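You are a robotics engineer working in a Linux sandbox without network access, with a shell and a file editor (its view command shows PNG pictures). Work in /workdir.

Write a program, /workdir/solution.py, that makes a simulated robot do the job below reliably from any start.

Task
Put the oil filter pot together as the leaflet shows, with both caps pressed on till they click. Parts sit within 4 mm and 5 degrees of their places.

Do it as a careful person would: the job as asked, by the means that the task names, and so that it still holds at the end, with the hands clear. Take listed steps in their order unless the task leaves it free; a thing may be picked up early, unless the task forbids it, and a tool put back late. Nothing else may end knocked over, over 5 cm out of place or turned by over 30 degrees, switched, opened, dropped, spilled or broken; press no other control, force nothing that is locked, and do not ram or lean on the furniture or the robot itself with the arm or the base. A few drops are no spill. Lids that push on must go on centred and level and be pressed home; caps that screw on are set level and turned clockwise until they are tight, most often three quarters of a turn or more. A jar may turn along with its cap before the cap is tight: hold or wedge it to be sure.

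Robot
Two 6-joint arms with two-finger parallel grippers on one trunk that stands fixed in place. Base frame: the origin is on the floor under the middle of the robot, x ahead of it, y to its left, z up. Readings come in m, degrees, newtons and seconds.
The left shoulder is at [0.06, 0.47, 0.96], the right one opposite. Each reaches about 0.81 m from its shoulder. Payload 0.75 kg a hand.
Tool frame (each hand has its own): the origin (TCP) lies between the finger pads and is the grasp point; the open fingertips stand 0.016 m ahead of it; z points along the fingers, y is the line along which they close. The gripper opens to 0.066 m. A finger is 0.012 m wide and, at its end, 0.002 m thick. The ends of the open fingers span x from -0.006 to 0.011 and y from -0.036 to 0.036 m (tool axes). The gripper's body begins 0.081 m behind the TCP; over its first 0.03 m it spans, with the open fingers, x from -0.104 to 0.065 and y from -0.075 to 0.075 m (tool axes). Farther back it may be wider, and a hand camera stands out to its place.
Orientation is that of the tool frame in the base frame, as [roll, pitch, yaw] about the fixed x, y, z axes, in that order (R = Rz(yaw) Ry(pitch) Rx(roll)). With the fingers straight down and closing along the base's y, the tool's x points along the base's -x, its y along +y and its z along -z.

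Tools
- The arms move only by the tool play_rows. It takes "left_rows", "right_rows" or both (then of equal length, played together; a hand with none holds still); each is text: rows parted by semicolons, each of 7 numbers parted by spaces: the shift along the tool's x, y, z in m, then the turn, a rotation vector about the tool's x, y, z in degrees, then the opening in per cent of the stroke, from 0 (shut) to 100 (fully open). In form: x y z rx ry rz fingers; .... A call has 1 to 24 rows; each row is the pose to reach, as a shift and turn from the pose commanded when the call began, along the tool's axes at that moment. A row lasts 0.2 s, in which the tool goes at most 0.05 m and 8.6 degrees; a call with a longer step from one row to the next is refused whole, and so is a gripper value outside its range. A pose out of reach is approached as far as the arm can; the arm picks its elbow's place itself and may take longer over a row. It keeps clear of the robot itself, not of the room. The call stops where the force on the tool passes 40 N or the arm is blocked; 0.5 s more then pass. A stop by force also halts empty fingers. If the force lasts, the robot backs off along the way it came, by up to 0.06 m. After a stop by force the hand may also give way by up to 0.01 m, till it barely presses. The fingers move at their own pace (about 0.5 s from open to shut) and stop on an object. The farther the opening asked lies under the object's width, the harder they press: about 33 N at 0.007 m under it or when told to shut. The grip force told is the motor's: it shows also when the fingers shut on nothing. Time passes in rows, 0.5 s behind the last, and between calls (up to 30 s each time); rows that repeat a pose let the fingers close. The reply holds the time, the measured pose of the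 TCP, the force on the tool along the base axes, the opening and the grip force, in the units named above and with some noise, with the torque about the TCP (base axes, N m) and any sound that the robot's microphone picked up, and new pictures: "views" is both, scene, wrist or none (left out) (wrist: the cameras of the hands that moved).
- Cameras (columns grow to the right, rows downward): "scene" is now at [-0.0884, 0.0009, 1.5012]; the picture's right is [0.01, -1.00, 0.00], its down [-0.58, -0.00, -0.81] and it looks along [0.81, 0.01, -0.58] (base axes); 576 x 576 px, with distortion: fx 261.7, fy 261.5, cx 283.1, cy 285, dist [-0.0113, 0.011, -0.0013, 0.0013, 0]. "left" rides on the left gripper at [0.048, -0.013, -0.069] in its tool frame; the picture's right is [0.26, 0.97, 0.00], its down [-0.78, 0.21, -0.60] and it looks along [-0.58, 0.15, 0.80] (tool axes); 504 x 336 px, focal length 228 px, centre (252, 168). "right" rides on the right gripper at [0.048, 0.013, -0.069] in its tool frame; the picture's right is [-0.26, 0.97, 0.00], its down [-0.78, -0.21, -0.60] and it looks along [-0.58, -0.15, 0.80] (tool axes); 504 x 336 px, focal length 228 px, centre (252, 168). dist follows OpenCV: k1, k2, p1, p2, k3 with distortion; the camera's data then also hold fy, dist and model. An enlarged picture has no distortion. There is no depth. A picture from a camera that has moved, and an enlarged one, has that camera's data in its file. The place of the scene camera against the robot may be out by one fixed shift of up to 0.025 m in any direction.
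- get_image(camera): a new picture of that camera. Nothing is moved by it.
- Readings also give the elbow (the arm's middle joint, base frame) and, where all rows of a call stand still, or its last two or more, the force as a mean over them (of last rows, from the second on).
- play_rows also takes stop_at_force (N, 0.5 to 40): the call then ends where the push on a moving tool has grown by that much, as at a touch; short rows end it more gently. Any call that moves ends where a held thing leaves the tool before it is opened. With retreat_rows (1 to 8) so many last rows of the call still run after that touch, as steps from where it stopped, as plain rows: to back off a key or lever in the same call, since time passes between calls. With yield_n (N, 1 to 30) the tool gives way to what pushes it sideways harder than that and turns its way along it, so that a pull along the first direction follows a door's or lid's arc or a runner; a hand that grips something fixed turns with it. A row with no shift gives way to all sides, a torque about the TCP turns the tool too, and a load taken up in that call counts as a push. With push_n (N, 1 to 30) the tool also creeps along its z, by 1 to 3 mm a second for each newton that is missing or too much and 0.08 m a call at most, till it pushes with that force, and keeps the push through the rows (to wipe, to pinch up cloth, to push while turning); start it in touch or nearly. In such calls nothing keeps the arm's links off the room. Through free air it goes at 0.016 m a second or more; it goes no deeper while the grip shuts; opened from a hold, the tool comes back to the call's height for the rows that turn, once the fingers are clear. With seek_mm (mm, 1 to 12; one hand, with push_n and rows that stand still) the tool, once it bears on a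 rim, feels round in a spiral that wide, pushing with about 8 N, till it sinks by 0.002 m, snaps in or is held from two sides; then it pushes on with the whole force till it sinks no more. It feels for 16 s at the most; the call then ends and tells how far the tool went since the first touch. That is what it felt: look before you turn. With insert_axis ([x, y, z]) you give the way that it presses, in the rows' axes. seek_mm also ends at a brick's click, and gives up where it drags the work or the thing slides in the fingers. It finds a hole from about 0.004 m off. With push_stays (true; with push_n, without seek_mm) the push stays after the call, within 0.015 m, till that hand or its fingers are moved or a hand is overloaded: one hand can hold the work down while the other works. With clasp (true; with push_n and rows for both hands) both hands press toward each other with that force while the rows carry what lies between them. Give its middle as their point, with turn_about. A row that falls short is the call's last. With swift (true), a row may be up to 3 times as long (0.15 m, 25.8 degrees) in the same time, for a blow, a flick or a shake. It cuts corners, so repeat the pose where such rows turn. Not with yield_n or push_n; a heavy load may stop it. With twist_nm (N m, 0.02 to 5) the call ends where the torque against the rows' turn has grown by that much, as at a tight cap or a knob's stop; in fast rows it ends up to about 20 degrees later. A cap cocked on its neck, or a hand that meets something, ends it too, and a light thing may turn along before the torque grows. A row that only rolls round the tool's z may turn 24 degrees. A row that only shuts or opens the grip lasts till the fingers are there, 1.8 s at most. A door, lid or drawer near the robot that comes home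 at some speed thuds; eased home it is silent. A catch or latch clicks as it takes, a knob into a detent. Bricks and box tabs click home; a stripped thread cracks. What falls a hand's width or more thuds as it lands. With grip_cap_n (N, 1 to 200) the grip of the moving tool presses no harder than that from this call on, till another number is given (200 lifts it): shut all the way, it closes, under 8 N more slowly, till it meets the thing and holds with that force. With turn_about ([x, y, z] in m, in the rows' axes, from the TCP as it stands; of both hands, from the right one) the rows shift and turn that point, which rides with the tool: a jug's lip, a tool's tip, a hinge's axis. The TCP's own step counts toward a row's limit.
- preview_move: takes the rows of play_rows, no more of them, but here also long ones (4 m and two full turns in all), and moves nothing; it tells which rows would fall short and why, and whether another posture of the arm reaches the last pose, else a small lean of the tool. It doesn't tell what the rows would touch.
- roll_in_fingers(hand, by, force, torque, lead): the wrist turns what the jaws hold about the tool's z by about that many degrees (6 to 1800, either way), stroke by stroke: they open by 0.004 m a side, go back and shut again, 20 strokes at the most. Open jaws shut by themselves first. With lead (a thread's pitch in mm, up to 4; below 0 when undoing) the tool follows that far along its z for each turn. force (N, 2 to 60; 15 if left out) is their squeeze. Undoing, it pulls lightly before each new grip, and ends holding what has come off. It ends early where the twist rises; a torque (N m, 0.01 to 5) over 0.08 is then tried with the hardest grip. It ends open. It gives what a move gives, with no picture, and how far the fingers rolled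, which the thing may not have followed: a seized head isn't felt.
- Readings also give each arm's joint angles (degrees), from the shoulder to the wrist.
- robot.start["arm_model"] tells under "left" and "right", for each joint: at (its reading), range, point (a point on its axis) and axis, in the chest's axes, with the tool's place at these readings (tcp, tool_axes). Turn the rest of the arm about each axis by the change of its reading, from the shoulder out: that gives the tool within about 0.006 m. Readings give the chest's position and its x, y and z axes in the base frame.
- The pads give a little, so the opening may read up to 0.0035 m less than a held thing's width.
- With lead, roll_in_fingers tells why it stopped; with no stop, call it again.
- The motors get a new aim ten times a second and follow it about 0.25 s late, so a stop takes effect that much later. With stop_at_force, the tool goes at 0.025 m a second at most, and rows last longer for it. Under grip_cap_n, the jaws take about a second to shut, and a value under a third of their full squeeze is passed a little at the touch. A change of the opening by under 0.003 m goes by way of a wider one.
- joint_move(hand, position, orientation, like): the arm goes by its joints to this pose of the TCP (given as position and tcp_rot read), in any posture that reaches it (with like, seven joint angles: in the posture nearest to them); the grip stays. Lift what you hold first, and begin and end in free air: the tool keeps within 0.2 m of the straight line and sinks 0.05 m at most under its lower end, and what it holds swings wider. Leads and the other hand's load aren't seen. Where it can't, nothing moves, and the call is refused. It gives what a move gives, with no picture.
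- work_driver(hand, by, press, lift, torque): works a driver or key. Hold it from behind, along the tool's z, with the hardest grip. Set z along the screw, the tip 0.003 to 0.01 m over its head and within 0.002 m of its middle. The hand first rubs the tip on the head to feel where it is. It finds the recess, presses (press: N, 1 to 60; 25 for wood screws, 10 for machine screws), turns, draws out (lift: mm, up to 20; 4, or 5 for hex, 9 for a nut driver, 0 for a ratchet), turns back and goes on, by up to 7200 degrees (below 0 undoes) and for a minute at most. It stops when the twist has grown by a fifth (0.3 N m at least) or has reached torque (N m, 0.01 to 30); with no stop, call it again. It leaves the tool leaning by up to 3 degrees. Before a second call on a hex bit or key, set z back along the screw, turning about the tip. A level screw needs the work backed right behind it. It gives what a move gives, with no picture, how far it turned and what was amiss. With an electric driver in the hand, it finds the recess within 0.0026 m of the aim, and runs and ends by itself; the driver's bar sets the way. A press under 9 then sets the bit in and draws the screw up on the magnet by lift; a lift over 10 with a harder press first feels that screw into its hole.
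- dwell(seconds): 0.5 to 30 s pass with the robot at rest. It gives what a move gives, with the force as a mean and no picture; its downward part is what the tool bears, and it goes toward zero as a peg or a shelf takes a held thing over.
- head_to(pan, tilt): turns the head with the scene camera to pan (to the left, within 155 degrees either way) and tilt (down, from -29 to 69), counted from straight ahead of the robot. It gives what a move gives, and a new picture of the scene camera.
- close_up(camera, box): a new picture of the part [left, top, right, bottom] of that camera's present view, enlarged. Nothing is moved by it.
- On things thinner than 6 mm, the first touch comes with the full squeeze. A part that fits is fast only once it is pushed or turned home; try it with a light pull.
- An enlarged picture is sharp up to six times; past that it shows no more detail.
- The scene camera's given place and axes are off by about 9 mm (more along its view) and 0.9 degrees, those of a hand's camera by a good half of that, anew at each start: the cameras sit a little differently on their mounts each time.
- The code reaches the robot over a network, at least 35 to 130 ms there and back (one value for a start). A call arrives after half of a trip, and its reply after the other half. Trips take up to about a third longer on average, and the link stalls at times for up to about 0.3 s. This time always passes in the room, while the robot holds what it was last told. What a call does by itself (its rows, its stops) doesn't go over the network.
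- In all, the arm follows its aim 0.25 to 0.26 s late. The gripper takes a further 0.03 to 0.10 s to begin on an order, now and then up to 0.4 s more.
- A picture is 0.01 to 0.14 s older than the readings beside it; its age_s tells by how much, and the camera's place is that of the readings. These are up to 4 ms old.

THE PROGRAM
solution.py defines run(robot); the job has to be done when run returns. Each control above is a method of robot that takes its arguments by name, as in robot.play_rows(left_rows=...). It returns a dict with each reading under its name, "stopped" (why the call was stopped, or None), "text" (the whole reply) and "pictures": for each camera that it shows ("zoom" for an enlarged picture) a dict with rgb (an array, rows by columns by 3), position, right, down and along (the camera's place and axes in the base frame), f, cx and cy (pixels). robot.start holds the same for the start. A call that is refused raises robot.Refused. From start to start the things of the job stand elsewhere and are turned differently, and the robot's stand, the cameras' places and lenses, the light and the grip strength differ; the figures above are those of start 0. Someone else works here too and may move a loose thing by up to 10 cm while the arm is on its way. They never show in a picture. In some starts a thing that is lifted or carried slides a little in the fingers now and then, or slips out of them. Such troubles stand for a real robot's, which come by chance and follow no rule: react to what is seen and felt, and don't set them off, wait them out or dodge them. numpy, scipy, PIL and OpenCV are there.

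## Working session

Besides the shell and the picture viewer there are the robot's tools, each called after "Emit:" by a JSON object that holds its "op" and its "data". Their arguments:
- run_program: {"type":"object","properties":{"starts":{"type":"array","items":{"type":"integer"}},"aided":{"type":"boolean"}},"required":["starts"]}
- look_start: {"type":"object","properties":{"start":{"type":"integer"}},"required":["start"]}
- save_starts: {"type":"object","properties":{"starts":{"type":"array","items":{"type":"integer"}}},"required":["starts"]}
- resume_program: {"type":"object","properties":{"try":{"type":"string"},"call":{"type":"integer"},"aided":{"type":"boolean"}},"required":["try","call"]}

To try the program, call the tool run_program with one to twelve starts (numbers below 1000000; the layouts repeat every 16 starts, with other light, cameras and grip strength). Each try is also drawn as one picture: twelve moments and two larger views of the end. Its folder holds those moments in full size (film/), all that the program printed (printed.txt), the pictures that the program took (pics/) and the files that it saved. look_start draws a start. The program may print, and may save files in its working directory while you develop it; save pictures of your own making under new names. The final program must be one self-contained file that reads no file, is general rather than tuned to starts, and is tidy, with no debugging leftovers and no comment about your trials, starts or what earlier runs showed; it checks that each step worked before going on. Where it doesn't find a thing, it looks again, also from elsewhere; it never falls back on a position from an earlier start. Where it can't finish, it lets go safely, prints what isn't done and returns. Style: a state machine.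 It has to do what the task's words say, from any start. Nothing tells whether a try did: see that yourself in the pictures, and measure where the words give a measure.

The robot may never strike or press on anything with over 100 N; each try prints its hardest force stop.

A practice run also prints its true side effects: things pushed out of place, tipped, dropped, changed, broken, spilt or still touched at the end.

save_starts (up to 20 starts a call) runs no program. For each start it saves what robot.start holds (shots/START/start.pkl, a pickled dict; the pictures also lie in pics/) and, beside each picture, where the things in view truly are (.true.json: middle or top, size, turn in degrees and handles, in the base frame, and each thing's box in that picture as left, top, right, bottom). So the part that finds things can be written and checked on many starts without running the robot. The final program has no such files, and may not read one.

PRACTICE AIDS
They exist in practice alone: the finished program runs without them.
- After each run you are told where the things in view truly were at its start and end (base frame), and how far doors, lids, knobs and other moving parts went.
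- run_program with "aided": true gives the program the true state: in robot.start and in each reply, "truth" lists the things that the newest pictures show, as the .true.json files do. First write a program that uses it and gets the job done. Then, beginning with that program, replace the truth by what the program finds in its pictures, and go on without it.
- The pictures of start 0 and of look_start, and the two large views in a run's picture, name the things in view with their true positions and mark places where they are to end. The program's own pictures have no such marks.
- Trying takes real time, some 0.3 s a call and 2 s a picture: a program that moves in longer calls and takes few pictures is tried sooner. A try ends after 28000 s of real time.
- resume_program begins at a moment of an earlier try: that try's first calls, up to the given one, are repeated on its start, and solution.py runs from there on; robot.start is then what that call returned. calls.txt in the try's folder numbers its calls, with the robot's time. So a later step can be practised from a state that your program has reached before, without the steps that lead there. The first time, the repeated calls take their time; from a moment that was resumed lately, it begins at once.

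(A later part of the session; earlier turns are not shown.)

```bash
cd /workdir && cat src/40_arm.py src/45_hand.py src/60_routes.py
```

```text
# ---------------------------------------------------------------- the arms

UPPER_ARM, FOREARM, WRIST_TO_TCP, CRANK = 0.3059, 0.3, 0.1997, 11.31
STROKE = 0.066
DEAD_BAND = np.array([0.08, 0.65, 0.25, 0.05, 0.12, 0.05])
JOINT_LIMITS = np.array([(-172, -100, CRANK + 20, -172, 5, -172), (172, 68, 170, 172, 124, 172)])


def tool_rotation(azimuth, lean):
    """Fingers down, leaning toward the azimuth, with the camera on the opposite side."""
    return about_z(azimuth) @ about_y(180 - lean)


class Trouble(Exception):
    """The job can't go on."""


class Dropped(Exception):
    """A hand has lost what it held."""


class Link:
    """The robot with its latest readings, the sounds that it has heard, and the gap of each hand that holds a thing."""

    def __init__(self, robot):
        self.robot, self.readings = robot, robot.start
        self.sounds, self.holds = [], {}

    def call(self, control, **arguments):
        try:
            reply = getattr(self.robot, control)(**arguments)
        except self.robot.Refused as refusal:
            raise Trouble(f'the robot refused a call: {refusal}') from refusal
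        self.sounds += str(reply.get('heard', '')).split(', ')
        return reply

    def play(self, **arguments):
        self.readings = self.call('play_rows', **arguments)
        if any(self.readings[f'{side}_finger_gap'] < gap / 2 for side, gap in self.holds.items()):
            self.holds.clear()
            raise Dropped
        return self.readings['stopped']

    @property
    def clicked(self):
        """Whether a cap has clicked on, and has not popped off since."""
        return [sound for sound in ['pop', *self.sounds] if sound in ('snap', 'click', 'pop')][-1] != 'pop'


class Arm:
    """One arm. Poses are true ones: the errors of the joint readings and of the camera's mount are allowed for."""

    def __init__(self, link, side):
        self.link, self.side = link, side
        self.sign = -1 if side == 'left' else 1
        self.shoulder = np.array([0.06, -0.47 * self.sign, 0.96])
        self.given_mount = inverse(self.reading) @ camera_pose(link.readings['pictures'][side])
        self.mount = self.given_mount
        self.errors = np.zeros(9)
        self.slack = np.zeros(6)
        self.opening = STROKE

    # -- kinematics

    def forward(self, joints):
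        """The tool's pose at these joint angles."""
        waist = about_z(self.sign * joints[0])
        elbow = self.shoulder + waist @ about_y(joints[1] + CRANK)[:, 2] * UPPER_ARM
        forearm = waist @ about_y(joints[1] + joints[2])
        tool = forearm @ about_z(self.sign * joints[3]) @ about_y(joints[4]) @ about_z(self.sign * joints[5])
        return frame(elbow + forearm[:, 2] * FOREARM + tool[:, 2] * WRIST_TO_TCP, tool)

    def solve(self, poses):
        """Joint angles for tool poses; out of reach, the elbow comes out straight."""
        x, y, z = np.moveaxis(self.wrist(poses) - self.shoulder, -1, 0)
        length = np.minimum(np.sqrt(x * x + y * y + z * z), UPPER_ARM + FOREARM - 1e-6)
        waist, line = np.arctan2(y, x), np.arctan2(np.hypot(x, y), z)
        upper, fore = (np.arccos(np.clip((a * a + length ** 2 - b * b) / (2 * a * length), -1, 1))
                       for a, b in ((UPPER_ARM, FOREARM), (FOREARM, UPPER_ARM)))
        ahead, side, up = np.moveaxis(poses[..., :3, :3], (-2, -1), (0, 1))
        ahead, side = np.cos(waist) * ahead + np.sin(waist) * side, np.cos(waist) * side - np.sin(waist) * ahead
        c, s = np.cos(line + fore), np.sin(line + fore)
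        across, along = c * ahead - s * up, s * ahead + c * up
        angles = np.stack([self.sign * waist, line - upper, upper + fore, self.sign * np.arctan2(side[2], across[2]),
                           np.arccos(np.clip(along[2], -1, 1)), self.sign * np.arctan2(along[1], -along[0])], -1)
        return np.degrees(angles) + [0, -CRANK, CRANK, 0, 0, 0]

    @staticmethod
    def wrist(poses):
        return poses[..., :3, 3] - WRIST_TO_TCP * poses[..., :3, 2]

    def elbow(self, poses):
        waist, shoulder = np.radians(self.solve(poses)[..., :2] * [self.sign, 1] + [0, CRANK]).T
        upper = np.stack([np.sin(shoulder) * np.cos(waist), np.sin(shoulder) * np.sin(waist), np.cos(shoulder)], -1)
        return self.shoulder + UPPER_ARM * upper

    def true_pose(self, joints, errors=None):
        errors = self.errors if errors is None else errors
        return shifted(self.forward(joints + errors[:6]), errors[6:])

    def joints_for(self, poses):
        """The joint readings at which the tool truly has these poses."""
        return self.solve(shifted(poses, -self.errors[6:])) - self.errors[:6]

    def leeway(self, poses):
        """How many degrees the joints stay inside their limits at these poses; none with the wrist over the shoulder."""
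        joints = self.joints_for(poses)
        stretch = joints[..., 2] + min(self.errors[2], 0) - JOINT_LIMITS[0, 2]
        out = np.linalg.norm((self.wrist(poses) - self.shoulder)[..., :2], axis=-1)
        return np.minimum.reduce([(joints - JOINT_LIMITS[0]).min(-1), (JOINT_LIMITS[1] - joints).min(-1), stretch,
                                  (out - 0.08) * 300])

    # -- readings

    @property
    def reading(self):
        angles = np.delete(self.link.readings[f'{self.side}_joint angles'], 2)
        return frame(self.link.readings[f'{self.side}_position'], self.forward(angles)[:3, :3])

    @property
    def joints(self):
        return self.solve(self.reading)

    @property
    def pose(self):
        return self.true_pose(self.joints)

    @property
    def gap(self):
        return self.link.readings[f'{self.side}_finger_gap']

    @property
    def holding(self):
        return self.side in self.link.holds

    # -- motion. Friction holds a joint still while its command crosses a dead band. slack tells at which side of
    # -- that band each command stands, so that a command that turns round is led across it at once.

    def play(self, steps, **options):
        """Play these poses, given from the commanded one, as rows. Tells why the call was stopped, if it was."""
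        rows = [' '.join(f'{n:.5f}' for n in (*step[:3, 3], *turn_vector(step[:3, :3]), 100 * self.opening / STROKE))
                for step in steps]
        return self.link.play(**{f'{self.side}_rows': '; '.join(rows)}, **options)

    def track(self, way, **options):
        """Lead the joints through these readings, one row each."""
        last = self.joints
        commanded = self.forward(last + DEAD_BAND * self.slack)
        for first in range(0, len(way), 24):
            base, steps = inverse(commanded), []
            for joints in way[first:first + 24]:
                moves = np.abs(joints - last) > 0.1
                self.slack, last = np.where(moves, np.sign(joints - last), self.slack), np.where(moves, joints, last)
                commanded = self.forward(joints + DEAD_BAND * self.slack)
                steps.append(base @ commanded)
            if self.play(steps, **options):
                break
        return self.link.readings['stopped']

    def swing(self, corners):
        """Move the joints evenly from one set of readings to the next."""
        rows, shares = [], np.linspace(0, 1, 40)
        for a, b in zip([self.joints, *corners], corners):
            way = [self.forward(a + share * (b - a)) for share in shares]
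            time = np.cumsum([0] + [max(d / 0.033, angle / 6) + 1e-6 for d, angle in map(separation, way, way[1:])])
            rows += [a + share * (b - a) for share in np.interp(np.linspace(0, time[-1], int(time[-1]) + 3), time, shares)]
        return self.track(rows[1:] + rows[-1:])

    def slide(self, goal, speed=0.06, **options):
        """Move the tool along a straight line."""
        start = self.pose
        distance, angle = separation(start, goal)
        count = int(np.ceil(max(distance / (0.2 * speed), angle / 4, 2)))
        rows = [self.joints_for(blend(start, goal, (k + 1) / count)) for k in range(count)]
        return self.track(rows + rows[-1:], **options)

    def settle(self, goal, within=1.0 * MM, tries=8):
        """Move the tool to a pose near by, and correct it till it is there."""
        for _ in range(tries):
            off = self.pose[:3, 3] - goal[:3, 3]
            if (np.linalg.norm(off * [1, 1, 0.3]) < within and separation(self.pose, goal)[1] < 1.2) or self.slide(goal):
                break

    def nudge(self, point, shift):
        """Shift a point that rides with the tool sideways by the wrist's joints alone, which stick the least."""
        joints, on_tool, steps = self.joints, apply(inverse(self.pose), point), np.eye(6)[3:5]
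        effect = np.array([apply(self.true_pose(joints + step), on_tool) - point for step in steps])[:, :2]
        change = np.linalg.solve(effect @ effect.T + (0.7 * MM) ** 2 * np.eye(2), effect @ shift[:2]) @ steps
        return self.track([joints + change / 2] + [joints + change] * 2)

    def push(self, direction, force, seconds):
        """Press in a direction with some force."""
        axis = [float(n) for n in direction @ self.pose[:3, :3]]
        return self.play([np.eye(4)] * int(seconds / 0.2), push_n=force, insert_axis=axis)

    def open(self, opening=STROKE):
        self.link.holds.pop(self.side, None)
        self.opening = opening
        self.play([np.eye(4)])

    def grip(self, width):
        """Shut the fingers. Tells whether they hold something of about this width."""
        self.opening = 0
        self.play([np.eye(4)])
        if max(width - 5 * MM, width / 4) < self.gap < width + 4 * MM:
            self.link.holds[self.side] = self.gap
        return self.holding


class Hand(Arm):
    """An arm with its camera and gripper."""

    FOCAL, PICTURE = 227.5, np.array([504, 336])

    @property
    def bodies(self):
        pose = self.pose
        elbow = self.elbow(pose)
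        return [(hand_shape(round(self.gap / MM)), pose),
                (FOREARM_SHAPE, frame(elbow, turn_onto(UP, unit(self.wrist(pose) - elbow))))]

    def lens(self):
        """What the camera takes in between the open fingers, in the tool frame."""
        lens = Lens(self.FOCAL, self.PICTURE / 2, self.PICTURE, self.mount)
        for piece in finger_pieces(STROKE):
            lens.hide(piece)
        return lens

    def look(self, points=None, margin=12):
        """A picture, enlarged to these points if there are any."""
        half = self.PICTURE / 2
        if points is not None:
            pixels = np.clip(self.lens().project(apply(inverse(self.pose), points)), 0, self.PICTURE)
            half = half * np.clip(((np.ptp(pixels, axis=0) / 2 + margin) / half).max(), 1 / 6, 1)
        if half[1] > 0.45 * self.PICTURE[1]:
            return self.view_of(self.link.call('get_image', camera=self.side)['pictures'][self.side])
        half = np.ceil(half[1] / 2) * np.array([3, 2])
        middle = np.rint(np.clip((pixels.min(0) + pixels.max(0)) / 2, half, self.PICTURE - half))
        return self.close_up([int(n) for n in (*(middle - half), *(middle + half))])

    def close_up(self, box):
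        return self.view_of(self.link.call('close_up', camera=self.side, box=box)['pictures']['zoom'])

    def view_of(self, picture):
        joints = self.solve(camera_pose(picture) @ inverse(self.given_mount))
        view = View(picture, self.true_pose(joints) @ self.mount, self, joints)
        for piece in finger_pieces(self.gap):
            view.hide(apply(view.tool, piece))
        return view

    def find_fingers(self, view, known):
        """Place the camera on the hand by where it sees the open fingertips. Tells whether it saw them."""
        points, tangents = finger_outline(STROKE)
        view.pose, view.hidden[:] = self.mount, 0
        start = np.eye(4)
        if not known:
            shifts = lattice(span(0.021, 0.0015), span(0.015, 0.0015), span(0.027, 0.0015))
            start = frame(shifts[view.edge_scores(points, tangents, shifts, 2).argmax()])

        def outline(pose):
            shown = view.shows(view.project(apply(pose, points)))
            return points[shown], tangents[shown], shown.mean()

        fit = fit_outline(view, outline, start, np.eye(4), [0.01] * 6, [5, 4, 3, 2, 2])
        if fit.support > 0.6:
            self.mount = inverse(fit.pose) @ self.mount
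        return fit.support > 0.6


# ---------------------------------------------------------------- keeping clear, and choosing where to look from

# Boxes in the board's frame: the counter and the board, both a little low so that fingertips may come near them,
# then the room kept for the low and the tall things behind the board and for the leaflet beside it.
ROOM = np.array([[(-0.14, 1), (-2, 2), (-1, COUNTER_Z - BOARD_Z - 0.004)],
                 [(-0.1, 0.1), (-0.47, 0.47), (-1, -0.004)],
                 [(0.175, 1), (-2, 2), (-1, 0.015)],
                 [(0.27, 1), (-2, 2), (-1, 0.35)],
                 [(-0.1, 0.13), (-1, -0.505), (-1, 0.26)]])


def clearance(scene, hand, tools, gap, bodies, load=None):
    """How far a hand, its forearm and its load stay from the room and from the bodies, at each of the tool poses."""
    shape = hand_shape(round(gap / MM))
    skin = np.vstack([shape.skin] + ([apply(load.in_hand, SHAPES[load.name].skin)] if load else []))
    padding = np.r_[shape.padding, np.zeros(len(skin) - len(shape.skin)), np.full(6, 0.035)]
    tools = np.asarray(tools)
    points = np.hstack([apply_each(tools, skin), np.linspace(hand.elbow(tools), hand.wrist(tools), 6, axis=1)])
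    x, y, z = points = np.ascontiguousarray(points.reshape(-1, 3).T, np.float32)
    bounds, local = list(zip(points.min(1), points.max(1))), into(scene.board, points.T)
    distance = reduce(np.minimum, [box_distance(local, box) for box in ROOM])
    for body, pose in bodies:
        middle, reach = apply(pose, body.middle), float(body.ball + FAR)
        if box_distance(middle, bounds) < reach:
            x0, y0, z0 = middle.tolist()
            near = np.flatnonzero((x - x0) ** 2 + (y - y0) ** 2 + (z - z0) ** 2 < reach ** 2)
            margin = 0.012 if isinstance(body, HandShape) else 0.0
            distance[near] = np.minimum(distance[near], body.distance(into(pose, points.take(near, 1).T)) - margin)
    return np.minimum((distance.reshape(len(tools), -1) - padding).min(1), FAR)


def lifted(hand, pose, height):
    """The joints for a pose so much higher, drawn in toward the shoulder as far as the reach demands."""
    pose = raised(pose, height)
    inward = unit((hand.shoulder - pose[:3, 3]) * [1, 1, 0])
    poses = np.array([shifted(pose, pull * inward) for pull in sorted(span(0.2, 0.01), key=abs)])
    poses = poses[hand.leeway(poses) > 1]
    return hand.joints_for(poses[0]) if len(poses) else None


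def route(scene, hand, goal, bodies, load=None):
    """The lowest way to a pose that keeps clear of the bodies, as its corners' joints, and by how much it does."""
    ends, heights = (hand.pose, goal), (0, 0.04, 0.08, 0.13, 0.19, 0.26)
    gap = hand.gap if load else hand.opening
    at_ends = clearance(scene, hand, ends, gap, bodies, load)
    corners = {(end, height): lifted(hand, ends[end], height) for end in (0, 1) for height in heights[1:]}
    corners.update({(0, 0): hand.joints, (1, 0): hand.joints_for(goal)})

    @lru_cache(maxsize=None)
    def spare(first, second):
        a, b = corners[first], corners[second]
        if a is None or b is None:
            return -np.inf
        if first == second:
            return np.inf
        tools = [hand.true_pose(joints) for joints in np.linspace(a, b, int(np.abs(a - b).max() / 4) + 5)]
        from_ends = np.array([[separation(tool, end)[0] for end in ends] for tool in tools])
        wanted = np.minimum((at_ends + 0.2 * from_ends).min(1), 0.022) - 0.003
        return (clearance(scene, hand, tools, gap, bodies, load) - wanted).min()

    best, most = None, -np.inf
    for up, down in sorted(((a, b) for a in heights for b in heights), key=lambda pair: sum(pair) + max(pair)):
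        way = [(0, 0), (0, up), (1, down), (1, 0)]
        least = min(map(spare, way, way[1:]))
        if least > most:
            best, most = [corners[corner] for corner in list(dict.fromkeys(way))[1:]], least
        if most >= 0:
            break
    return best, most


def visible_from(hand, tools, points, bodies):
    """For each tool pose, which points the hand's camera would see."""
    lens = hand.lens()
    local = np.array([apply(inverse(tool), points) for tool in tools])
    seen = lens.shows(lens.project(local)) & lens.frames(lens.project(local), 15)
    eyes = np.broadcast_to(np.array([apply(tool, lens.eye) for tool in tools])[:, None], local.shape)
    for body, pose in bodies:
        back = inverse(pose)
        seen[seen] = ~body.blocks(apply(back, np.broadcast_to(points, local.shape)[seen]), apply(back, eyes[seen]),
                                  0.5 * MM, 3 * MM)
    return seen


def viewpoint(scene, hand, points, weights, handy, taken=()):
    """The free tool pose from which a hand's camera sees these points best, near a handy one if it can be.

    taken holds bodies that aren't there yet. Gives the pose's merit, the pose, and which of the points it sees.
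    """
    target, partner = np.average(points, 0, weights), scene.partner(hand)
    ray = hand.mount[:3, :3] @ unit(np.array([0, -0.25, 1]))
    tools = np.array([frame(target - rotation @ (distance * ray + hand.mount[:3, 3]), rotation)
                      for rotation in map(tool_rotation, *lattice(range(0, 360, 15), range(-30, 51, 10)).T)
                      for distance in (0.18, 0.23, 0.28, 0.34, 0.44)] + [handy])
    tools = tools[hand.leeway(tools) > np.r_[np.full(len(tools) - 1, 4), 0]]
    if len(tools):
        tools = tools[clearance(scene, hand, tools, STROKE, [*scene.others(), *partner.bodies, *taken]) > 0.015]
    if not len(tools):
        return -np.inf, None, None
    seen = visible_from(hand, tools, points, scene.sure_others() + partner.bodies)
    rays = target - apply_each(tools, hand.mount[None, :3, 3])[:, 0]
    distances, angles = np.array([separation(tool, handy) for tool in tools]).T
    merits = seen @ weights / weights.sum() - 0.8 * np.linalg.norm(rays, axis=1) - 1.5 * (unit(rays)[:, 2] + 0.7) ** 2 \
        - 0.2 * distances - 0.0004 * angles + 0.08 * (distances == 0)
    best = merits.argmax()
    return merits[best], tools[best], seen[best]
```

```bash
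cd /workdir && cat src/70_plans.py
```

```text
# ---------------------------------------------------------------- how each part is taken and carried

@dataclass(frozen=True)
class Handling:
    """In mm: the width that is gripped and the opening for it, the heights on the part that the fingertips may have,
    the top of the gripped face, how far back the hand waits, and how far from the part's axis it grips."""
    width: float
    opening: float
    tips: tuple
    top: float
    back_off: float = 45
    offsets: tuple = (0,)


HANDLING = {
    'pot': Handling(3.3, 30, (98,), 124.5, 60, (-63.9, 63.9)),
    'bowl': Handling(12, 30, (28, 34), 46, 65),
    'support disc': Handling(54, 66, (1.2,), 9),
    'felt ring': Handling(54, 66, (1.2,), 10),
    'cartridge': Handling(53.5, 66, (3,), 18),
    'clamp cap': Handling(34, 52, (3,), 14),
    'strainer': Handling(13.4, 34, (10, 15), 30, 55),
    'lid': Handling(29.4, 50, (36,), 51),
    'spout cap': Handling(23, 43, (4,), 18),
}
TURNS = np.array([frame(rotation=about_z(angle)) for angle in range(0, 360, 10)])
# Ways of working are compared by their cost in lean, reach and room. One that costs more than this is awkward.
AWKWARD = 9


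@dataclass
class Option:
    """A hand with the tool's pose on a part, what one end of a carry costs with these, and the part's pose there."""
    cost: float
    hand: Hand
    grip: np.ndarray
    pose: np.ndarray


@dataclass
class Plan:
    """A part to be carried: by which hand, with which pose in it, from and to which pose, and whether to its seat."""
    name: str
    hand: Hand
    in_hand: np.ndarray
    start: np.ndarray
    goal: np.ndarray
    final: bool
    cost: float

    @classmethod
    def of(cls, name, pick, goal, final, cost):
        return cls(name, pick.hand, inverse(pick.grip), pick.pose, goal, final, cost)

    @property
    def part(self):
        """The part's pose while it is held."""
        return self.hand.pose @ self.in_hand

    @property
    def hold(self):
        return Option(0, self.hand, inverse(self.in_hand), self.part)

    def swivels(self):
        """Poses that the held part may have if it has turned between the fingers."""
        pinch = frame((PINCH_X, 0, TIP_Z / 2))
        return [self.hand.pose @ pinch @ frame(rotation=about_y(angle)) @ inverse(pinch) @ self.in_hand for angle in span(36, 12)]

    def tool_for(self, pose):
        return pose @ inverse(self.in_hand)


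def cheapest(choices):
    return min((choice for choice in choices if choice and choice.cost < np.inf), key=lambda c: c.cost, default=None)


@lru_cache(maxsize=None)
def grips(name):
    """The tool's poses in a part's frame, each to be turned about its axis, with what their lean costs."""
    handling, found = HANDLING[name], []
    for lean, tip, offset in product(range(-30, 56, 5), handling.tips, handling.offsets):
        rotation, angle = tool_rotation(0, lean), np.radians(lean)
        lead = np.clip((handling.top - tip) / 2 * np.tan(angle), -5, 5)
        on_part = np.array([0, offset, tip + (5 - abs(lead)) * abs(np.sin(angle))]) * MM
        found.append((frame(on_part - rotation @ (PINCH_X + lead * MM, 0, TIP_Z), rotation),
                      ((lean - 2) / 22) ** 2 + (tip - handling.tips[0]) / 4))
    return sorted(found, key=lambda option: option[1])


def backed_off(tools, name, share=1.0):
    return shifted(tools, unit(UP - tools[..., :3, 2]) * HANDLING[name].back_off * MM * share)


def strain(scene, hand, name, stages, bodies):
    """What each of some short ways of the tool costs in reach and in room; infinite where it can't be done.

    stages holds the tool poses of all the ways, first at their lower ends and last at their upper ones.
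    """
    leeways = np.minimum(hand.leeway(stages[0]), hand.leeway(stages[-1]))
    costs = np.where(leeways > -1, np.interp(leeways, (-1, 2, 14), (12, 2.6, 0)), np.inf)
    for index, tools in enumerate(stages):
        able = costs < np.inf
        if able.any():
            rooms = clearance(scene, hand, tools[able], HANDLING[name].opening * MM, bodies)
            cramped = np.interp(rooms / MM, (0, 3, 10 + 4 * index), (9, 1.4 - 0.25 * index, 0))
            costs[able] += np.where(rooms > 0, cramped, np.inf)
    return costs


def pick_costs(scene, hand, name, tools):
    return strain(scene, hand, name, [backed_off(tools, name, share) for share in (0, 0.45, 1)], scene.others())


def easiest_pick(scene, hand, name, grip):
    poses = scene.poses[name] @ TURNS
    costs = pick_costs(scene, hand, name, poses @ grip)
    return Option(costs.min(), hand, grip, poses[costs.argmin()])


def easiest_fit(scene, hand, name, grip):
    """The easiest way to bring a part to its seat with this grip. A ring is let go as low as the fingers have room."""
    seat, pot = SEATS[name], scene.poses['pot']
    earlier = list(SEATS)[:list(SEATS).index(name)]
    bodies = scene.others(*earlier, name) + [(SHAPES[other], seat_pose(pot, other)) for other in earlier if other in LARGE]
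    height = seat.home
    if seat.release:
        heights = np.r_[np.arange(seat.home + 3, seat.release, 3), seat.release]
        skin = apply(grip, hand_shape(round(STROKE / MM)).skin)
        rooms = [SHAPES['bowl'].distance(skin + UP * (h - SEATS['bowl'].home) * MM).min() for h in heights]
        height = next((h for h, room in zip(heights, rooms) if room > 3.5 * MM), seat.release)
    poses = seat_pose(pot, name, height) @ TURNS
    stages = [raised(poses @ grip, share * (seat.entry + HEADROOM - height) * MM) for share in (0, 0.45, 1)]
    costs = strain(scene, hand, name, stages, bodies)
    return Option(costs.min() + (height - seat.home) / 25, hand, grip, poses[costs.argmin()])


def options(easiest, scene, name):
    """The ways to pick a part, or to fit it, with their lean counted in; the easiest first."""
    found = []
    for (grip, leaning), hand in product(grips(name), scene.hands):
        found.append(easiest(scene, hand, name, grip))
        found[-1].cost += leaning
    return sorted((option for option in found if option.cost < np.inf), key=lambda option: option.cost)


def onward(scene, name, ways, share=1.0):
    """Which of these ways is the easiest when it also has to reach the part where it lies: the sum, the way, the pick."""
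    best = np.inf, None, None
    for way in ways:
        if way.cost >= best[0]:
            break
        pick = easiest_pick(scene, way.hand, name, way.grip)
        if way.cost + share * pick.cost < best[0]:
            best = way.cost + share * pick.cost, way, pick
    return best


def free_spots(name, *scenes):
    """The places on the board where a part would stand free in all of these scenes, and the room round each."""
    radius = SHAPES[name].radius
    spots = apply(scenes[0].board, lattice(span(BOARD_HALF[0] - 0.6 * radius - 0.02, 0.02), span(0.42, 0.02), [0]))
    skins = np.vstack([apply(pose, shape.skin) for scene in scenes for shape, pose in scene.others(name)])
    rooms = np.linalg.norm(spots[:, None, :2] - skins[:, :2], axis=2).min(1) - radius
    return spots[rooms > 0.012], rooms[rooms > 0.012]


def plan_direct(scene, name):
    """The easiest way to bring a part to its seat in one go."""
    best = None
    for (grip, leaning), hand in product(grips(name), scene.hands):
        if best and leaning + 1.5 > best.cost:
            break
        fit = easiest_fit(scene, hand, name, grip)
        if fit.cost < np.inf:
            pick = easiest_pick(scene, hand, name, grip)
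            best = cheapest([best, Plan.of(name, pick, fit.pose, True, pick.cost + fit.cost + leaning)])
    return best


def plan_relay(scene, later, name, picks):
    """The easiest way to put a part by, on a spot from which it can go to its seat once the scene is as it is later."""
    fits, best = options(easiest_fit, later, name) if picks else [], None
    if not fits:
        return None
    spots, rooms = free_spots(name, scene, later)
    reach = np.max([np.linalg.norm((spots - way.hand.shoulder)[:, :2], axis=1) for way in (picks[0], fits[0])], 0)
    merits = np.minimum(rooms, 0.06) - 2 * np.maximum(reach - 0.52, 0) - 0.1 * np.linalg.norm(spots - scene.place(name), axis=1)
    for spot in (frame(spots[k]) for k in peaks(spots, merits, 8, 0.03)):
        if best and best.cost < picks[0].cost + fits[0].cost + 1.5:
            break
        second = onward(later.supposing(name, spot), name, fits)[0]
        if second + picks[0].cost < (best.cost if best else np.inf):
            first, pick, down = onward(scene.supposing(name, spot), name, picks, 0.5)
            best = cheapest([best, pick and Plan.of(name, pick, down.pose, False, first + second)])
    return best


def plan_part(scene, name, content=AWKWARD):
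    """The easiest way to bring a part to its seat; unless that is easy enough, to a spot from which it goes better."""
    direct = plan_direct(scene, name)
    if direct and direct.cost < content:
        return direct
    relay = plan_relay(scene, scene, name, options(easiest_pick, scene, name))
    return relay if relay and (not direct or relay.cost + 2.5 < direct.cost) else direct


def plan_held(scene, plan):
    """Where the part that a hand holds can go with the grip that it has."""
    fit = easiest_fit(scene, plan.hand, plan.name, plan.hold.grip)
    if fit.cost < np.inf:
        return Plan.of(plan.name, plan.hold, fit.pose, True, fit.cost)
    return plan_relay(scene, scene, plan.name, [plan.hold])


def plan_set_aside(scene, plan):
    """The nearest free spot for the part that a hand holds; failing that, the one that it came from."""
    spots = free_spots(plan.name, scene)[0]
    for spot in spots[np.argsort(np.linalg.norm(spots - plan.start[:3, 3], axis=1))][:40]:
        down = easiest_pick(scene.supposing(plan.name, frame(spot)), plan.hand, plan.name, plan.hold.grip)
        if down.cost < AWKWARD:
            return Plan.of(plan.name, plan.hold, down.pose, False, down.cost)
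    return Plan.of(plan.name, plan.hold, plan.start, False, AWKWARD)


# -- the pot is set where the arms can reach into it and get at every part

def at_its_turn(scene, name):
    """The scene as it will be when this part is next."""
    scene = scene.supposing('pot', scene.poses['pot'])
    for earlier in scene.pending[:scene.pending.index(name)]:
        scene.fit(earlier)
    return scene


def plan_pot(scene, pose):
    """The easiest way to set the empty pot down at another pose."""
    best, later = None, scene.supposing('pot', pose)
    for (grip, leaning), hand in product(grips('pot'), scene.hands):
        if best and leaning > best.cost:
            break
        costs = sum(pick_costs(then, hand, 'pot', then.poses['pot'] @ TURNS @ grip) for then in (scene, later)) + leaning
        grip = TURNS[costs.argmin()] @ grip
        best = cheapest([best, Plan('pot', hand, inverse(grip), scene.poses['pot'], pose, False, costs.min())])
    return best


def in_the_way(scene, pose):
    """The loose parts that the pot would come too near at this pose."""
    return [name for name in scene.pending if name in scene.poses
            and SHAPES['pot'].distance(apply(inverse(pose) @ scene.poses[name], SHAPES[name].skin)).min() < 0.014]


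def pot_places(scene, boxed_in):
    """Poses for the pot on the board, the most promising first. Parts that are hard to pick must not lie behind it."""
    pot = scene.poses['pot']
    hands = sorted(scene.hands, key=lambda hand: np.linalg.norm(hand.shoulder - scene.place('bowl')))
    along = apply(inverse(scene.board), pot[:3, 3])[1]
    spots = apply(scene.board, lattice(span(0.038, 0.038), along + span(0.25, 0.025), [0]))

    def hides(pose, name):
        away = min((scene.place(name)[:2] - hand.shoulder[:2] for hand in hands), key=np.linalg.norm)
        stretch = max(np.linalg.norm(away) - 0.55, 0)
        return np.linalg.norm(scene.place(name)[:2] - 0.4 * stretch * unit(away) - pose[:2, 3]) < 0.11 + 0.25 * stretch

    def bother(pose):
        filling, covering = (np.linalg.norm((pose[:3, 3] - hand.shoulder)[:2]) for hand in hands)
        distance, angle = separation(pose, pot)
        return 35 * max(filling - 0.54, 0) + 12 * np.clip(covering - 0.63, 0, 0.08) + 4 * distance + angle / 60 \
            + 1.5 * len(in_the_way(scene, pose)) + sum(hides(pose, name) * (1 + 9 * (name in boxed_in)) for name in SMALL)

    return sorted((frame(spot, about_z(bearing(pot[:, 0]) + yaw)) for spot in spots for yaw in span(25, 25)), key=bother)


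def rehearse(scene, pose, names, picks):
    """What fitting the parts would cost with the pot at a pose, and the relays that must come before it goes there.

    picks holds the ways to pick each part now, or is None if the pot stays. A part that can't be fitted is put first
    in names.
    """
    total, relays, blocking = 0, [], in_the_way(scene, pose) if picks else []
    for name in list(names):
        later = at_its_turn(scene.supposing('pot', pose), name)
        plan = None if name in blocking else plan_part(later, name)
        if picks and not (plan and plan.cost < AWKWARD):
            relay = plan_relay(scene, later, name, picks[name])
            plan = cheapest([plan, relay])
            relays += [relay] * (plan is relay)
        if not plan or plan.cost > (AWKWARD if plan.final else AWKWARD + 7):
            names.insert(0, names.pop(names.index(name)))
            return np.inf, []
        total += plan.cost + 2 * (not plan.final)
    return total, relays


def plan_clearing(scene, names, places):
    """A move of the pot to one of these places, after which one of these parts is easy to pick."""
    for pose, name in product(places, names):
        picks = [] if in_the_way(scene, pose) else options(easiest_pick, scene.supposing('pot', pose), name)
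        move = plan_pot(scene, pose) if picks and picks[0].cost < AWKWARD else None
        if move and move.cost < AWKWARD:
            return move
    return None


def plan_ahead(scene, intended):
    """What has to be moved next, before the bowl goes in, so that every part can be fitted; and where the pot is to
    stand in the end. A pose that was intended for it before is kept if it will do. Gives no plan if none helps."""
    names, courses = scene.pending, []
    if rehearse(scene, scene.poses['pot'], names, None)[0] < np.inf:
        return None, None
    picks = {name: options(easiest_pick, scene, name) for name in names}
    boxed_in = [name for name in names if not picks[name] or picks[name][0].cost > AWKWARD]
    places = pot_places(scene, boxed_in)[:40]
    for pose in [intended] * (intended is not None) + places:
        cost, relays = rehearse(scene, pose, names, picks)
        move = plan_pot(scene, pose) if cost < np.inf else None
        courses += [(cost + move.cost, [*relays, move][0], pose)] if move else []
        if len(courses) == (1 if pose is intended else 3):
            break
    return min(courses, key=lambda course: course[0])[1:] if courses else (plan_clearing(scene, boxed_in, places), None)
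```

```bash
cd /workdir && sed -n 1,290p src/80_job.py
```

```text
# ---------------------------------------------------------------- the job

# Tool poses as x, y, z, azimuth and lean: where each hand waits, and from where it first looks over the board.
PARKED = {'left': (0.34, 0.50, 1.30, -15, 65), 'right': (0.30, -0.36, 1.32, 20, 65)}
SURVEY = {'left': [(0.34, 0.30, 1.18, -90, 30), (0.48, 0.31, 1.15, -80, 10), (0.42, 0.42, 1.17, -90, 0),
                   (0.39, 0.37, 1.16, 50, -10), (0.47, 0.38, 1.19, 100, -20)],
          'right': [(0.28, -0.23, 1.18, 20, 15), (0.32, -0.23, 1.2, 0, 15), (0.32, -0.15, 1.14, 70, 0),
                    (0.41, -0.17, 1.14, 80, 15)]}
# How often a state may be entered for one part.
PATIENCE = 24


class State(Enum):
    CALIBRATE = auto()
    SURVEY = auto()
    CHOOSE = auto()
    SEARCH = auto()
    APPROACH = auto()
    GRASP = auto()
    SET_DOWN = auto()
    CARRY = auto()
    ALIGN = auto()
    INSERT = auto()
    PRESS = auto()
    RELEASE = auto()
    INSPECT = auto()
    RECOVER = auto()
    GIVE_UP = auto()
    WITHDRAW = auto()
    DONE = auto()


def stance(x, y, z, azimuth, lean):
    return frame((x, y, z), tool_rotation(azimuth, lean))


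def rim_points(name, pose, rims=None):
    """Points just outside a part's rims."""
    return np.vstack([apply(pose, circle(radius + 0.002, height + 0.002, 12)) for radius, height in SHAPES[name].rims[:rims]])


class Job:
    """The state machine. Each state is a method of that name, which gives the next state.

    plan is the carry at hand, host the pose of its seat as the working hand sees it, and watching the hands that look on.
    refuted lists the places where a part was looked for in vain.
    """

    def __init__(self, robot):
        self.link = Link(robot)
        self.hands = [Hand(self.link, side) for side in ('left', 'right')]
        self.scene = Scene(self.hands)
        self.plan = self.host = self.pot_goal = self.trouble = None
        self.watching, self.seat_sighting, self.refuted, self.counts = [], [], [], Counter()

    def step(self, state):
        try:
            if self.count(state) > PATIENCE:
                raise Trouble(f'the step {state.name} did not work in {PATIENCE} tries')
            return getattr(self, state.name.lower())()
        except Dropped:
            return State.WITHDRAW if self.trouble else State.RECOVER
        except Trouble as trouble:
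            print(f'Trouble: {trouble}.')
            self.trouble = trouble
            return {State.GIVE_UP: State.WITHDRAW, State.WITHDRAW: State.DONE}.get(state, State.GIVE_UP)

    def count(self, event):
        """Count an event, and tell how often it has happened since the last part was fitted."""
        self.counts[event, len(self.scene.fitted)] += 1
        return self.counts[event, len(self.scene.fitted)]

    # -- moving and looking

    def go(self, hand, goal):
        """Bring a hand to a pose by a free way, and check that it got there."""
        scene, plan = self.scene, self.plan
        for _ in range(3):
            corners, spare = route(scene, hand, goal, self.obstacles(hand), plan if hand.holding else None)
            note('go', hand.side, corners and len(corners), round(spare * 1000) if corners else None)
            if spare < -0.025:
                break
            stopped = hand.swing(corners)
            if separation(hand.pose, goal)[0] < 0.02:
                return
            note('short', stopped, self.link.readings['text'][-300:])
            if stopped:
                hand.slide(raised(hand.pose, 0.05))
        raise Trouble(f'the {hand.side} hand finds no free way')

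    def obstacles(self, hand):
        scene, plan = self.scene, self.plan
        if self.link.holds:
            scene.put(plan.name, plan.part)
        return scene.others(plan.name if hand.holding else None) + scene.partner(hand).bodies

    def travel(self, hand, goal, *beyond):
        """Like go, but the other hand first makes room on the way there and for the poses beyond."""
        scene, partner, load = self.scene, self.scene.partner(hand), self.plan if hand.holding else None
        if not partner.holding and separation(partner.pose, stance(*PARKED[partner.side]))[0] > 0.05:
            way = [blend(hand.pose, goal, share) for share in (0.25, 0.5, 0.75, 1)] + list(beyond)
            rooms = [clearance(scene, hand, way, STROKE, bodies, load) for bodies in (partner.bodies, [])]
            if (rooms[0] < np.minimum(rooms[1], 0.015)).any():
                self.go(partner, stance(*PARKED[partner.side]))
        self.go(hand, goal)

    def face(self, hand, points, handy, taken=()):
        """Bring a free hand to where it sees these points well."""
        self.obstacles(hand)
        merit, tool, seen = viewpoint(self.scene, hand, points, np.ones(len(points)), handy, taken)
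        note('face', hand.side, round(merit, 2), seen is not None and seen.mean().round(2))
        hand.opening = STROKE
        if tool is not None and separation(tool, hand.pose)[0] > 0.002:
            self.travel(hand, tool)

    def look(self, hand, points=None):
        view = hand.look(points)
        view.bystanders = self.scene.partner(hand).bodies
        return view

    def look_closely(self, hand, name, pose):
        """The pose of a part that is expected at about this one, from an enlarged picture; None if it isn't there."""
        shape = SHAPES[name]
        view = self.look(hand, np.vstack([apply(pose, circle(shape.radius + 0.018, z, 12)) for z in (0, shape.height)]))
        found = self.scene.pinpoint(view, name, pose)
        note('closely', hand.side, name, found is not None and ((pose_vector(found) - pose_vector(pose)) * [1e3, 1e3, 1e3, 1, 1]).round(1))
        sketch(view, name, Fit(pose if found is None else found), [])
        return found

    def check_spout(self, hand, view):
        """See how the pot is turned, from this view and from one that shows what it hides."""
        scene = self.scene
        around = apply(scene.poses['pot'], circle(SPOUT_OUT * MM, 0.09, 36))
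        hidden = around[~unhidden(view, around, scene.before(view))]
        self.face(hand, np.vstack([around, hidden, hidden]), raised(hand.pose, 0.03))
        scene.find_spout([view, self.look(hand)], 0.05)

    # -- the part and its seat

    @property
    def seat(self):
        return SEATS[self.plan.name]

    def on_axis(self, height):
        """The point on the seat's axis at a height in mm above the pot's foot."""
        return apply(self.host, UP * (height - home_height(self.seat.host)) * MM)

    def height_of(self, part):
        return apply(inverse(self.host), part[:3, 3])[2] / MM + home_height(self.seat.host)

    def offset_of(self, part):
        """The shift that brings a part's foot onto the seat's axis."""
        return self.on_axis(self.height_of(part)) - part[:3, 3]

    def misfit_of(self, part):
        """How far a part is off the seat's axis, in mm and in degrees."""
        return np.linalg.norm(self.offset_of(part)) / MM, angle_between(part[:3, 2], self.host[:3, 2])

    def over_seat(self, height):
        """The tool's pose that holds the part level on its seat's axis at this height."""
        part = self.plan.part
        return self.plan.tool_for(frame(self.on_axis(height), turn_onto(part[:3, 2], self.host[:3, 2]) @ part[:3, :3]))

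    def measure(self, part, error):
        """See where a part and its seat are. Gives the part's pose, or None, and whether the seat was seen.

        A hand that only looks on stands still, so what it saw of the seat holds when the part comes to hide that.
        """
        plan, scene = self.plan, self.scene
        names, expected, sightings = (plan.name, self.seat.host), [part, self.host], []
        for hand in self.watching:
            foreign, poses = hand is not plan.hand, [part, self.host]
            view = self.look(hand, np.vstack([rim_points(*pair) for pair in zip(names, poses)]))
            for index, name in enumerate(names):
                others = scene.before(view, *names, 'pot') + [(SHAPES[names[1 - index]], poses[1 - index])]
                others += [(BODIES['pot'], scene.poses['pot'])] * ('pot' not in names)
                fit = refine(view, BODIES[name], poses[index], error + 0.005 * foreign, (5, 1.5)[index], others)
                if index == 0 and fit.support < 0.6 and plan.hand.holding:
                    fit = max([fit] + [refine(view, BODIES[name], pose, 0.012, 6, others) for pose in plan.swivels()],
                              key=lambda fit: fit.support * (fit.seen > 0.2))
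                note('  ', hand.side, name, 'sup %.2f %.2f seen %.2f' % (fit.support, fit.least, fit.seen), ((pose_vector(fit.pose) - pose_vector(expected[index])) * [1e3, 1e3, 1e3, 1, 1]).round(1))
                sketch(view, name, fit, others)
                if fit.support < 0.55 or fit.least < 0.2 or fit.seen < 0.2:
                    continue
                sighting = index, SHAPES[name].radius, view.eye, fit, foreign
                if foreign and index:
                    self.seat_sighting = [sighting]
                    continue
                sightings.append(sighting)
                if foreign:
                    poses = [fit.pose, shifted(self.host, (fit.pose - part)[:3, 3])]
                elif not index:
                    part = poses[0] = fit.pose
        seen = [index for index, *_ in sightings + self.seat_sighting]
        part, self.host = combine(expected, [[0.01] * 3 + [10, 10], [error] * 3 + [0.7, 0.7]], sightings + self.seat_sighting)
        note('measured', seen, (self.offset_of(part) * 1000).round(1), round(self.height_of(part), 1), round(self.misfit_of(part)[1], 1))
        return part if 0 in seen else None, 1 in seen

    def call_observer(self):
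        """Bring the other hand to where it sees the part and its seat."""
        plan, observer = self.plan, self.scene.partner(self.plan.hand)
        worker = hand_shape(round(HANDLING[plan.name].opening))
        taken = [(worker, plan.tool_for(plan.goal)), (worker, raised(plan.hand.pose, 0.02))]
        self.face(observer, np.vstack([rim_points(plan.name, plan.part, 2), rim_points(self.seat.host, self.host, 2),
                                       rim_points(self.seat.host, self.host, 1)]), observer.pose, taken)
        self.watching, self.seat_sighting = [plan.hand, observer], []

    def lose(self, name):
        self.scene.lost.add(name)
        return State.CHOOSE

    # -- the states

    def calibrate(self):
        """Find how each camera sits on its hand."""
        for hand in self.hands:
            for swerve in (0, -25, 25):
                x, y, z, azimuth, lean = PARKED[hand.side]
                hand.swing([hand.joints_for(stance(x, y, z, azimuth + swerve, lean - abs(swerve)))])
                if hand.find_fingers(hand.look(), False) and hand.find_fingers(hand.close_up([102, 30, 402, 230]), True):
                    break
            else:
                raise Trouble(f"the {hand.side} camera doesn't show the fingers")
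        return State.SURVEY

    def survey(self):
        """Look over the board, calibrate the arms, and find the parts."""
        scene, views = self.scene, self.scene.surveyed
        for shift in ((0, 0, 0), (0.03, -0.05, 0.01), (-0.03, 0.05, 0.03)):
            for hand in self.hands:
                for spot in SURVEY[hand.side]:
                    hand.swing([lifted(hand, shifted(stance(*spot), shift), 0)])
                    views.append(hand.look())
            scene.find_large(views)
            if all(name in scene.poses for name in LARGE):
                break
        if 'pot' not in scene.poses:
            raise Trouble("the pot isn't to be seen")
        scene.find_spout(views)
        scene.find_board(views)
        scene.learn_colours(views)
        for name in SMALL:
            scene.find_small(views, name)
        scene.lost.update(name for name in SEATS if name not in scene.poses)
        note({name: (pose[:3, 3] * 1000).round().tolist() for name, pose in scene.poses.items()}, scene.lost)
        return State.CHOOSE

    def choose(self):
        """Decide what to carry next, and where to."""
        scene = self.scene
        if scene.lost:
            return State.SEARCH
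        if not scene.pending:
            return State.WITHDRAW
        name, plan = scene.pending[0], None
        if self.link.holds:
            plan = plan_held(scene, self.plan) or plan_set_aside(scene, self.plan)
        elif not scene.fitted and self.counts['pot moved', 0] < 4:
            plan, self.pot_goal = plan_ahead(scene, self.pot_goal)
        plan = plan or plan_part(scene, name, 5 if self.count('planned') < 4 else AWKWARD)
        if not plan:
            raise Trouble(f'there is no way to bring the {name} to its place')
        self.plan = plan
        note('PLAN', plan.name, plan.hand.side, plan.final, round(plan.cost, 1), 'lean', round(180 - tilt_of(plan.in_hand)), (plan.goal[:3, 3] * 1000).round())
        if self.link.holds:
            return State.CARRY if plan.final else State.SET_DOWN
        return State.APPROACH

    def search(self):
        """Look for a lost part, first near where it was and then everywhere, till a close look confirms it."""
        scene = self.scene
        name = next(name for name in SHAPES if name in scene.lost)
        shown = scene.crown if name == 'pot' else name
        spots = np.vstack([feet for _, feet in scene.resting_places(shown, 0.03)][:1]) + UP * (SHAPES[shown].height + 0.004)
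        chances = scene.chances(name, spots)
        for _ in range(6 if self.link.holds else 14):
            apart = np.linalg.norm(spots[:, None] - spots, axis=2)
            near = apart[((apart < 0.1) @ chances).argmax()] < 0.16
            choices = [(*viewpoint(scene, hand, spots[near], chances[near], hand.pose), hand)
                       for hand in self.hands if not hand.holding]
            merit, tool, seen, hand = max(choices, key=lambda choice: choice[0])
            chances[near] *= 0.7
            if tool is None:
                continue
            chances[np.flatnonzero(near)[seen]] *= 0.2
            note('search', name, hand.side, round(merit, 2), seen.mean().round(2), np.average(spots[near], 0).round(2))
            hand.opening = STROKE
            if separation(tool, hand.pose)[0] > 0.002:
```

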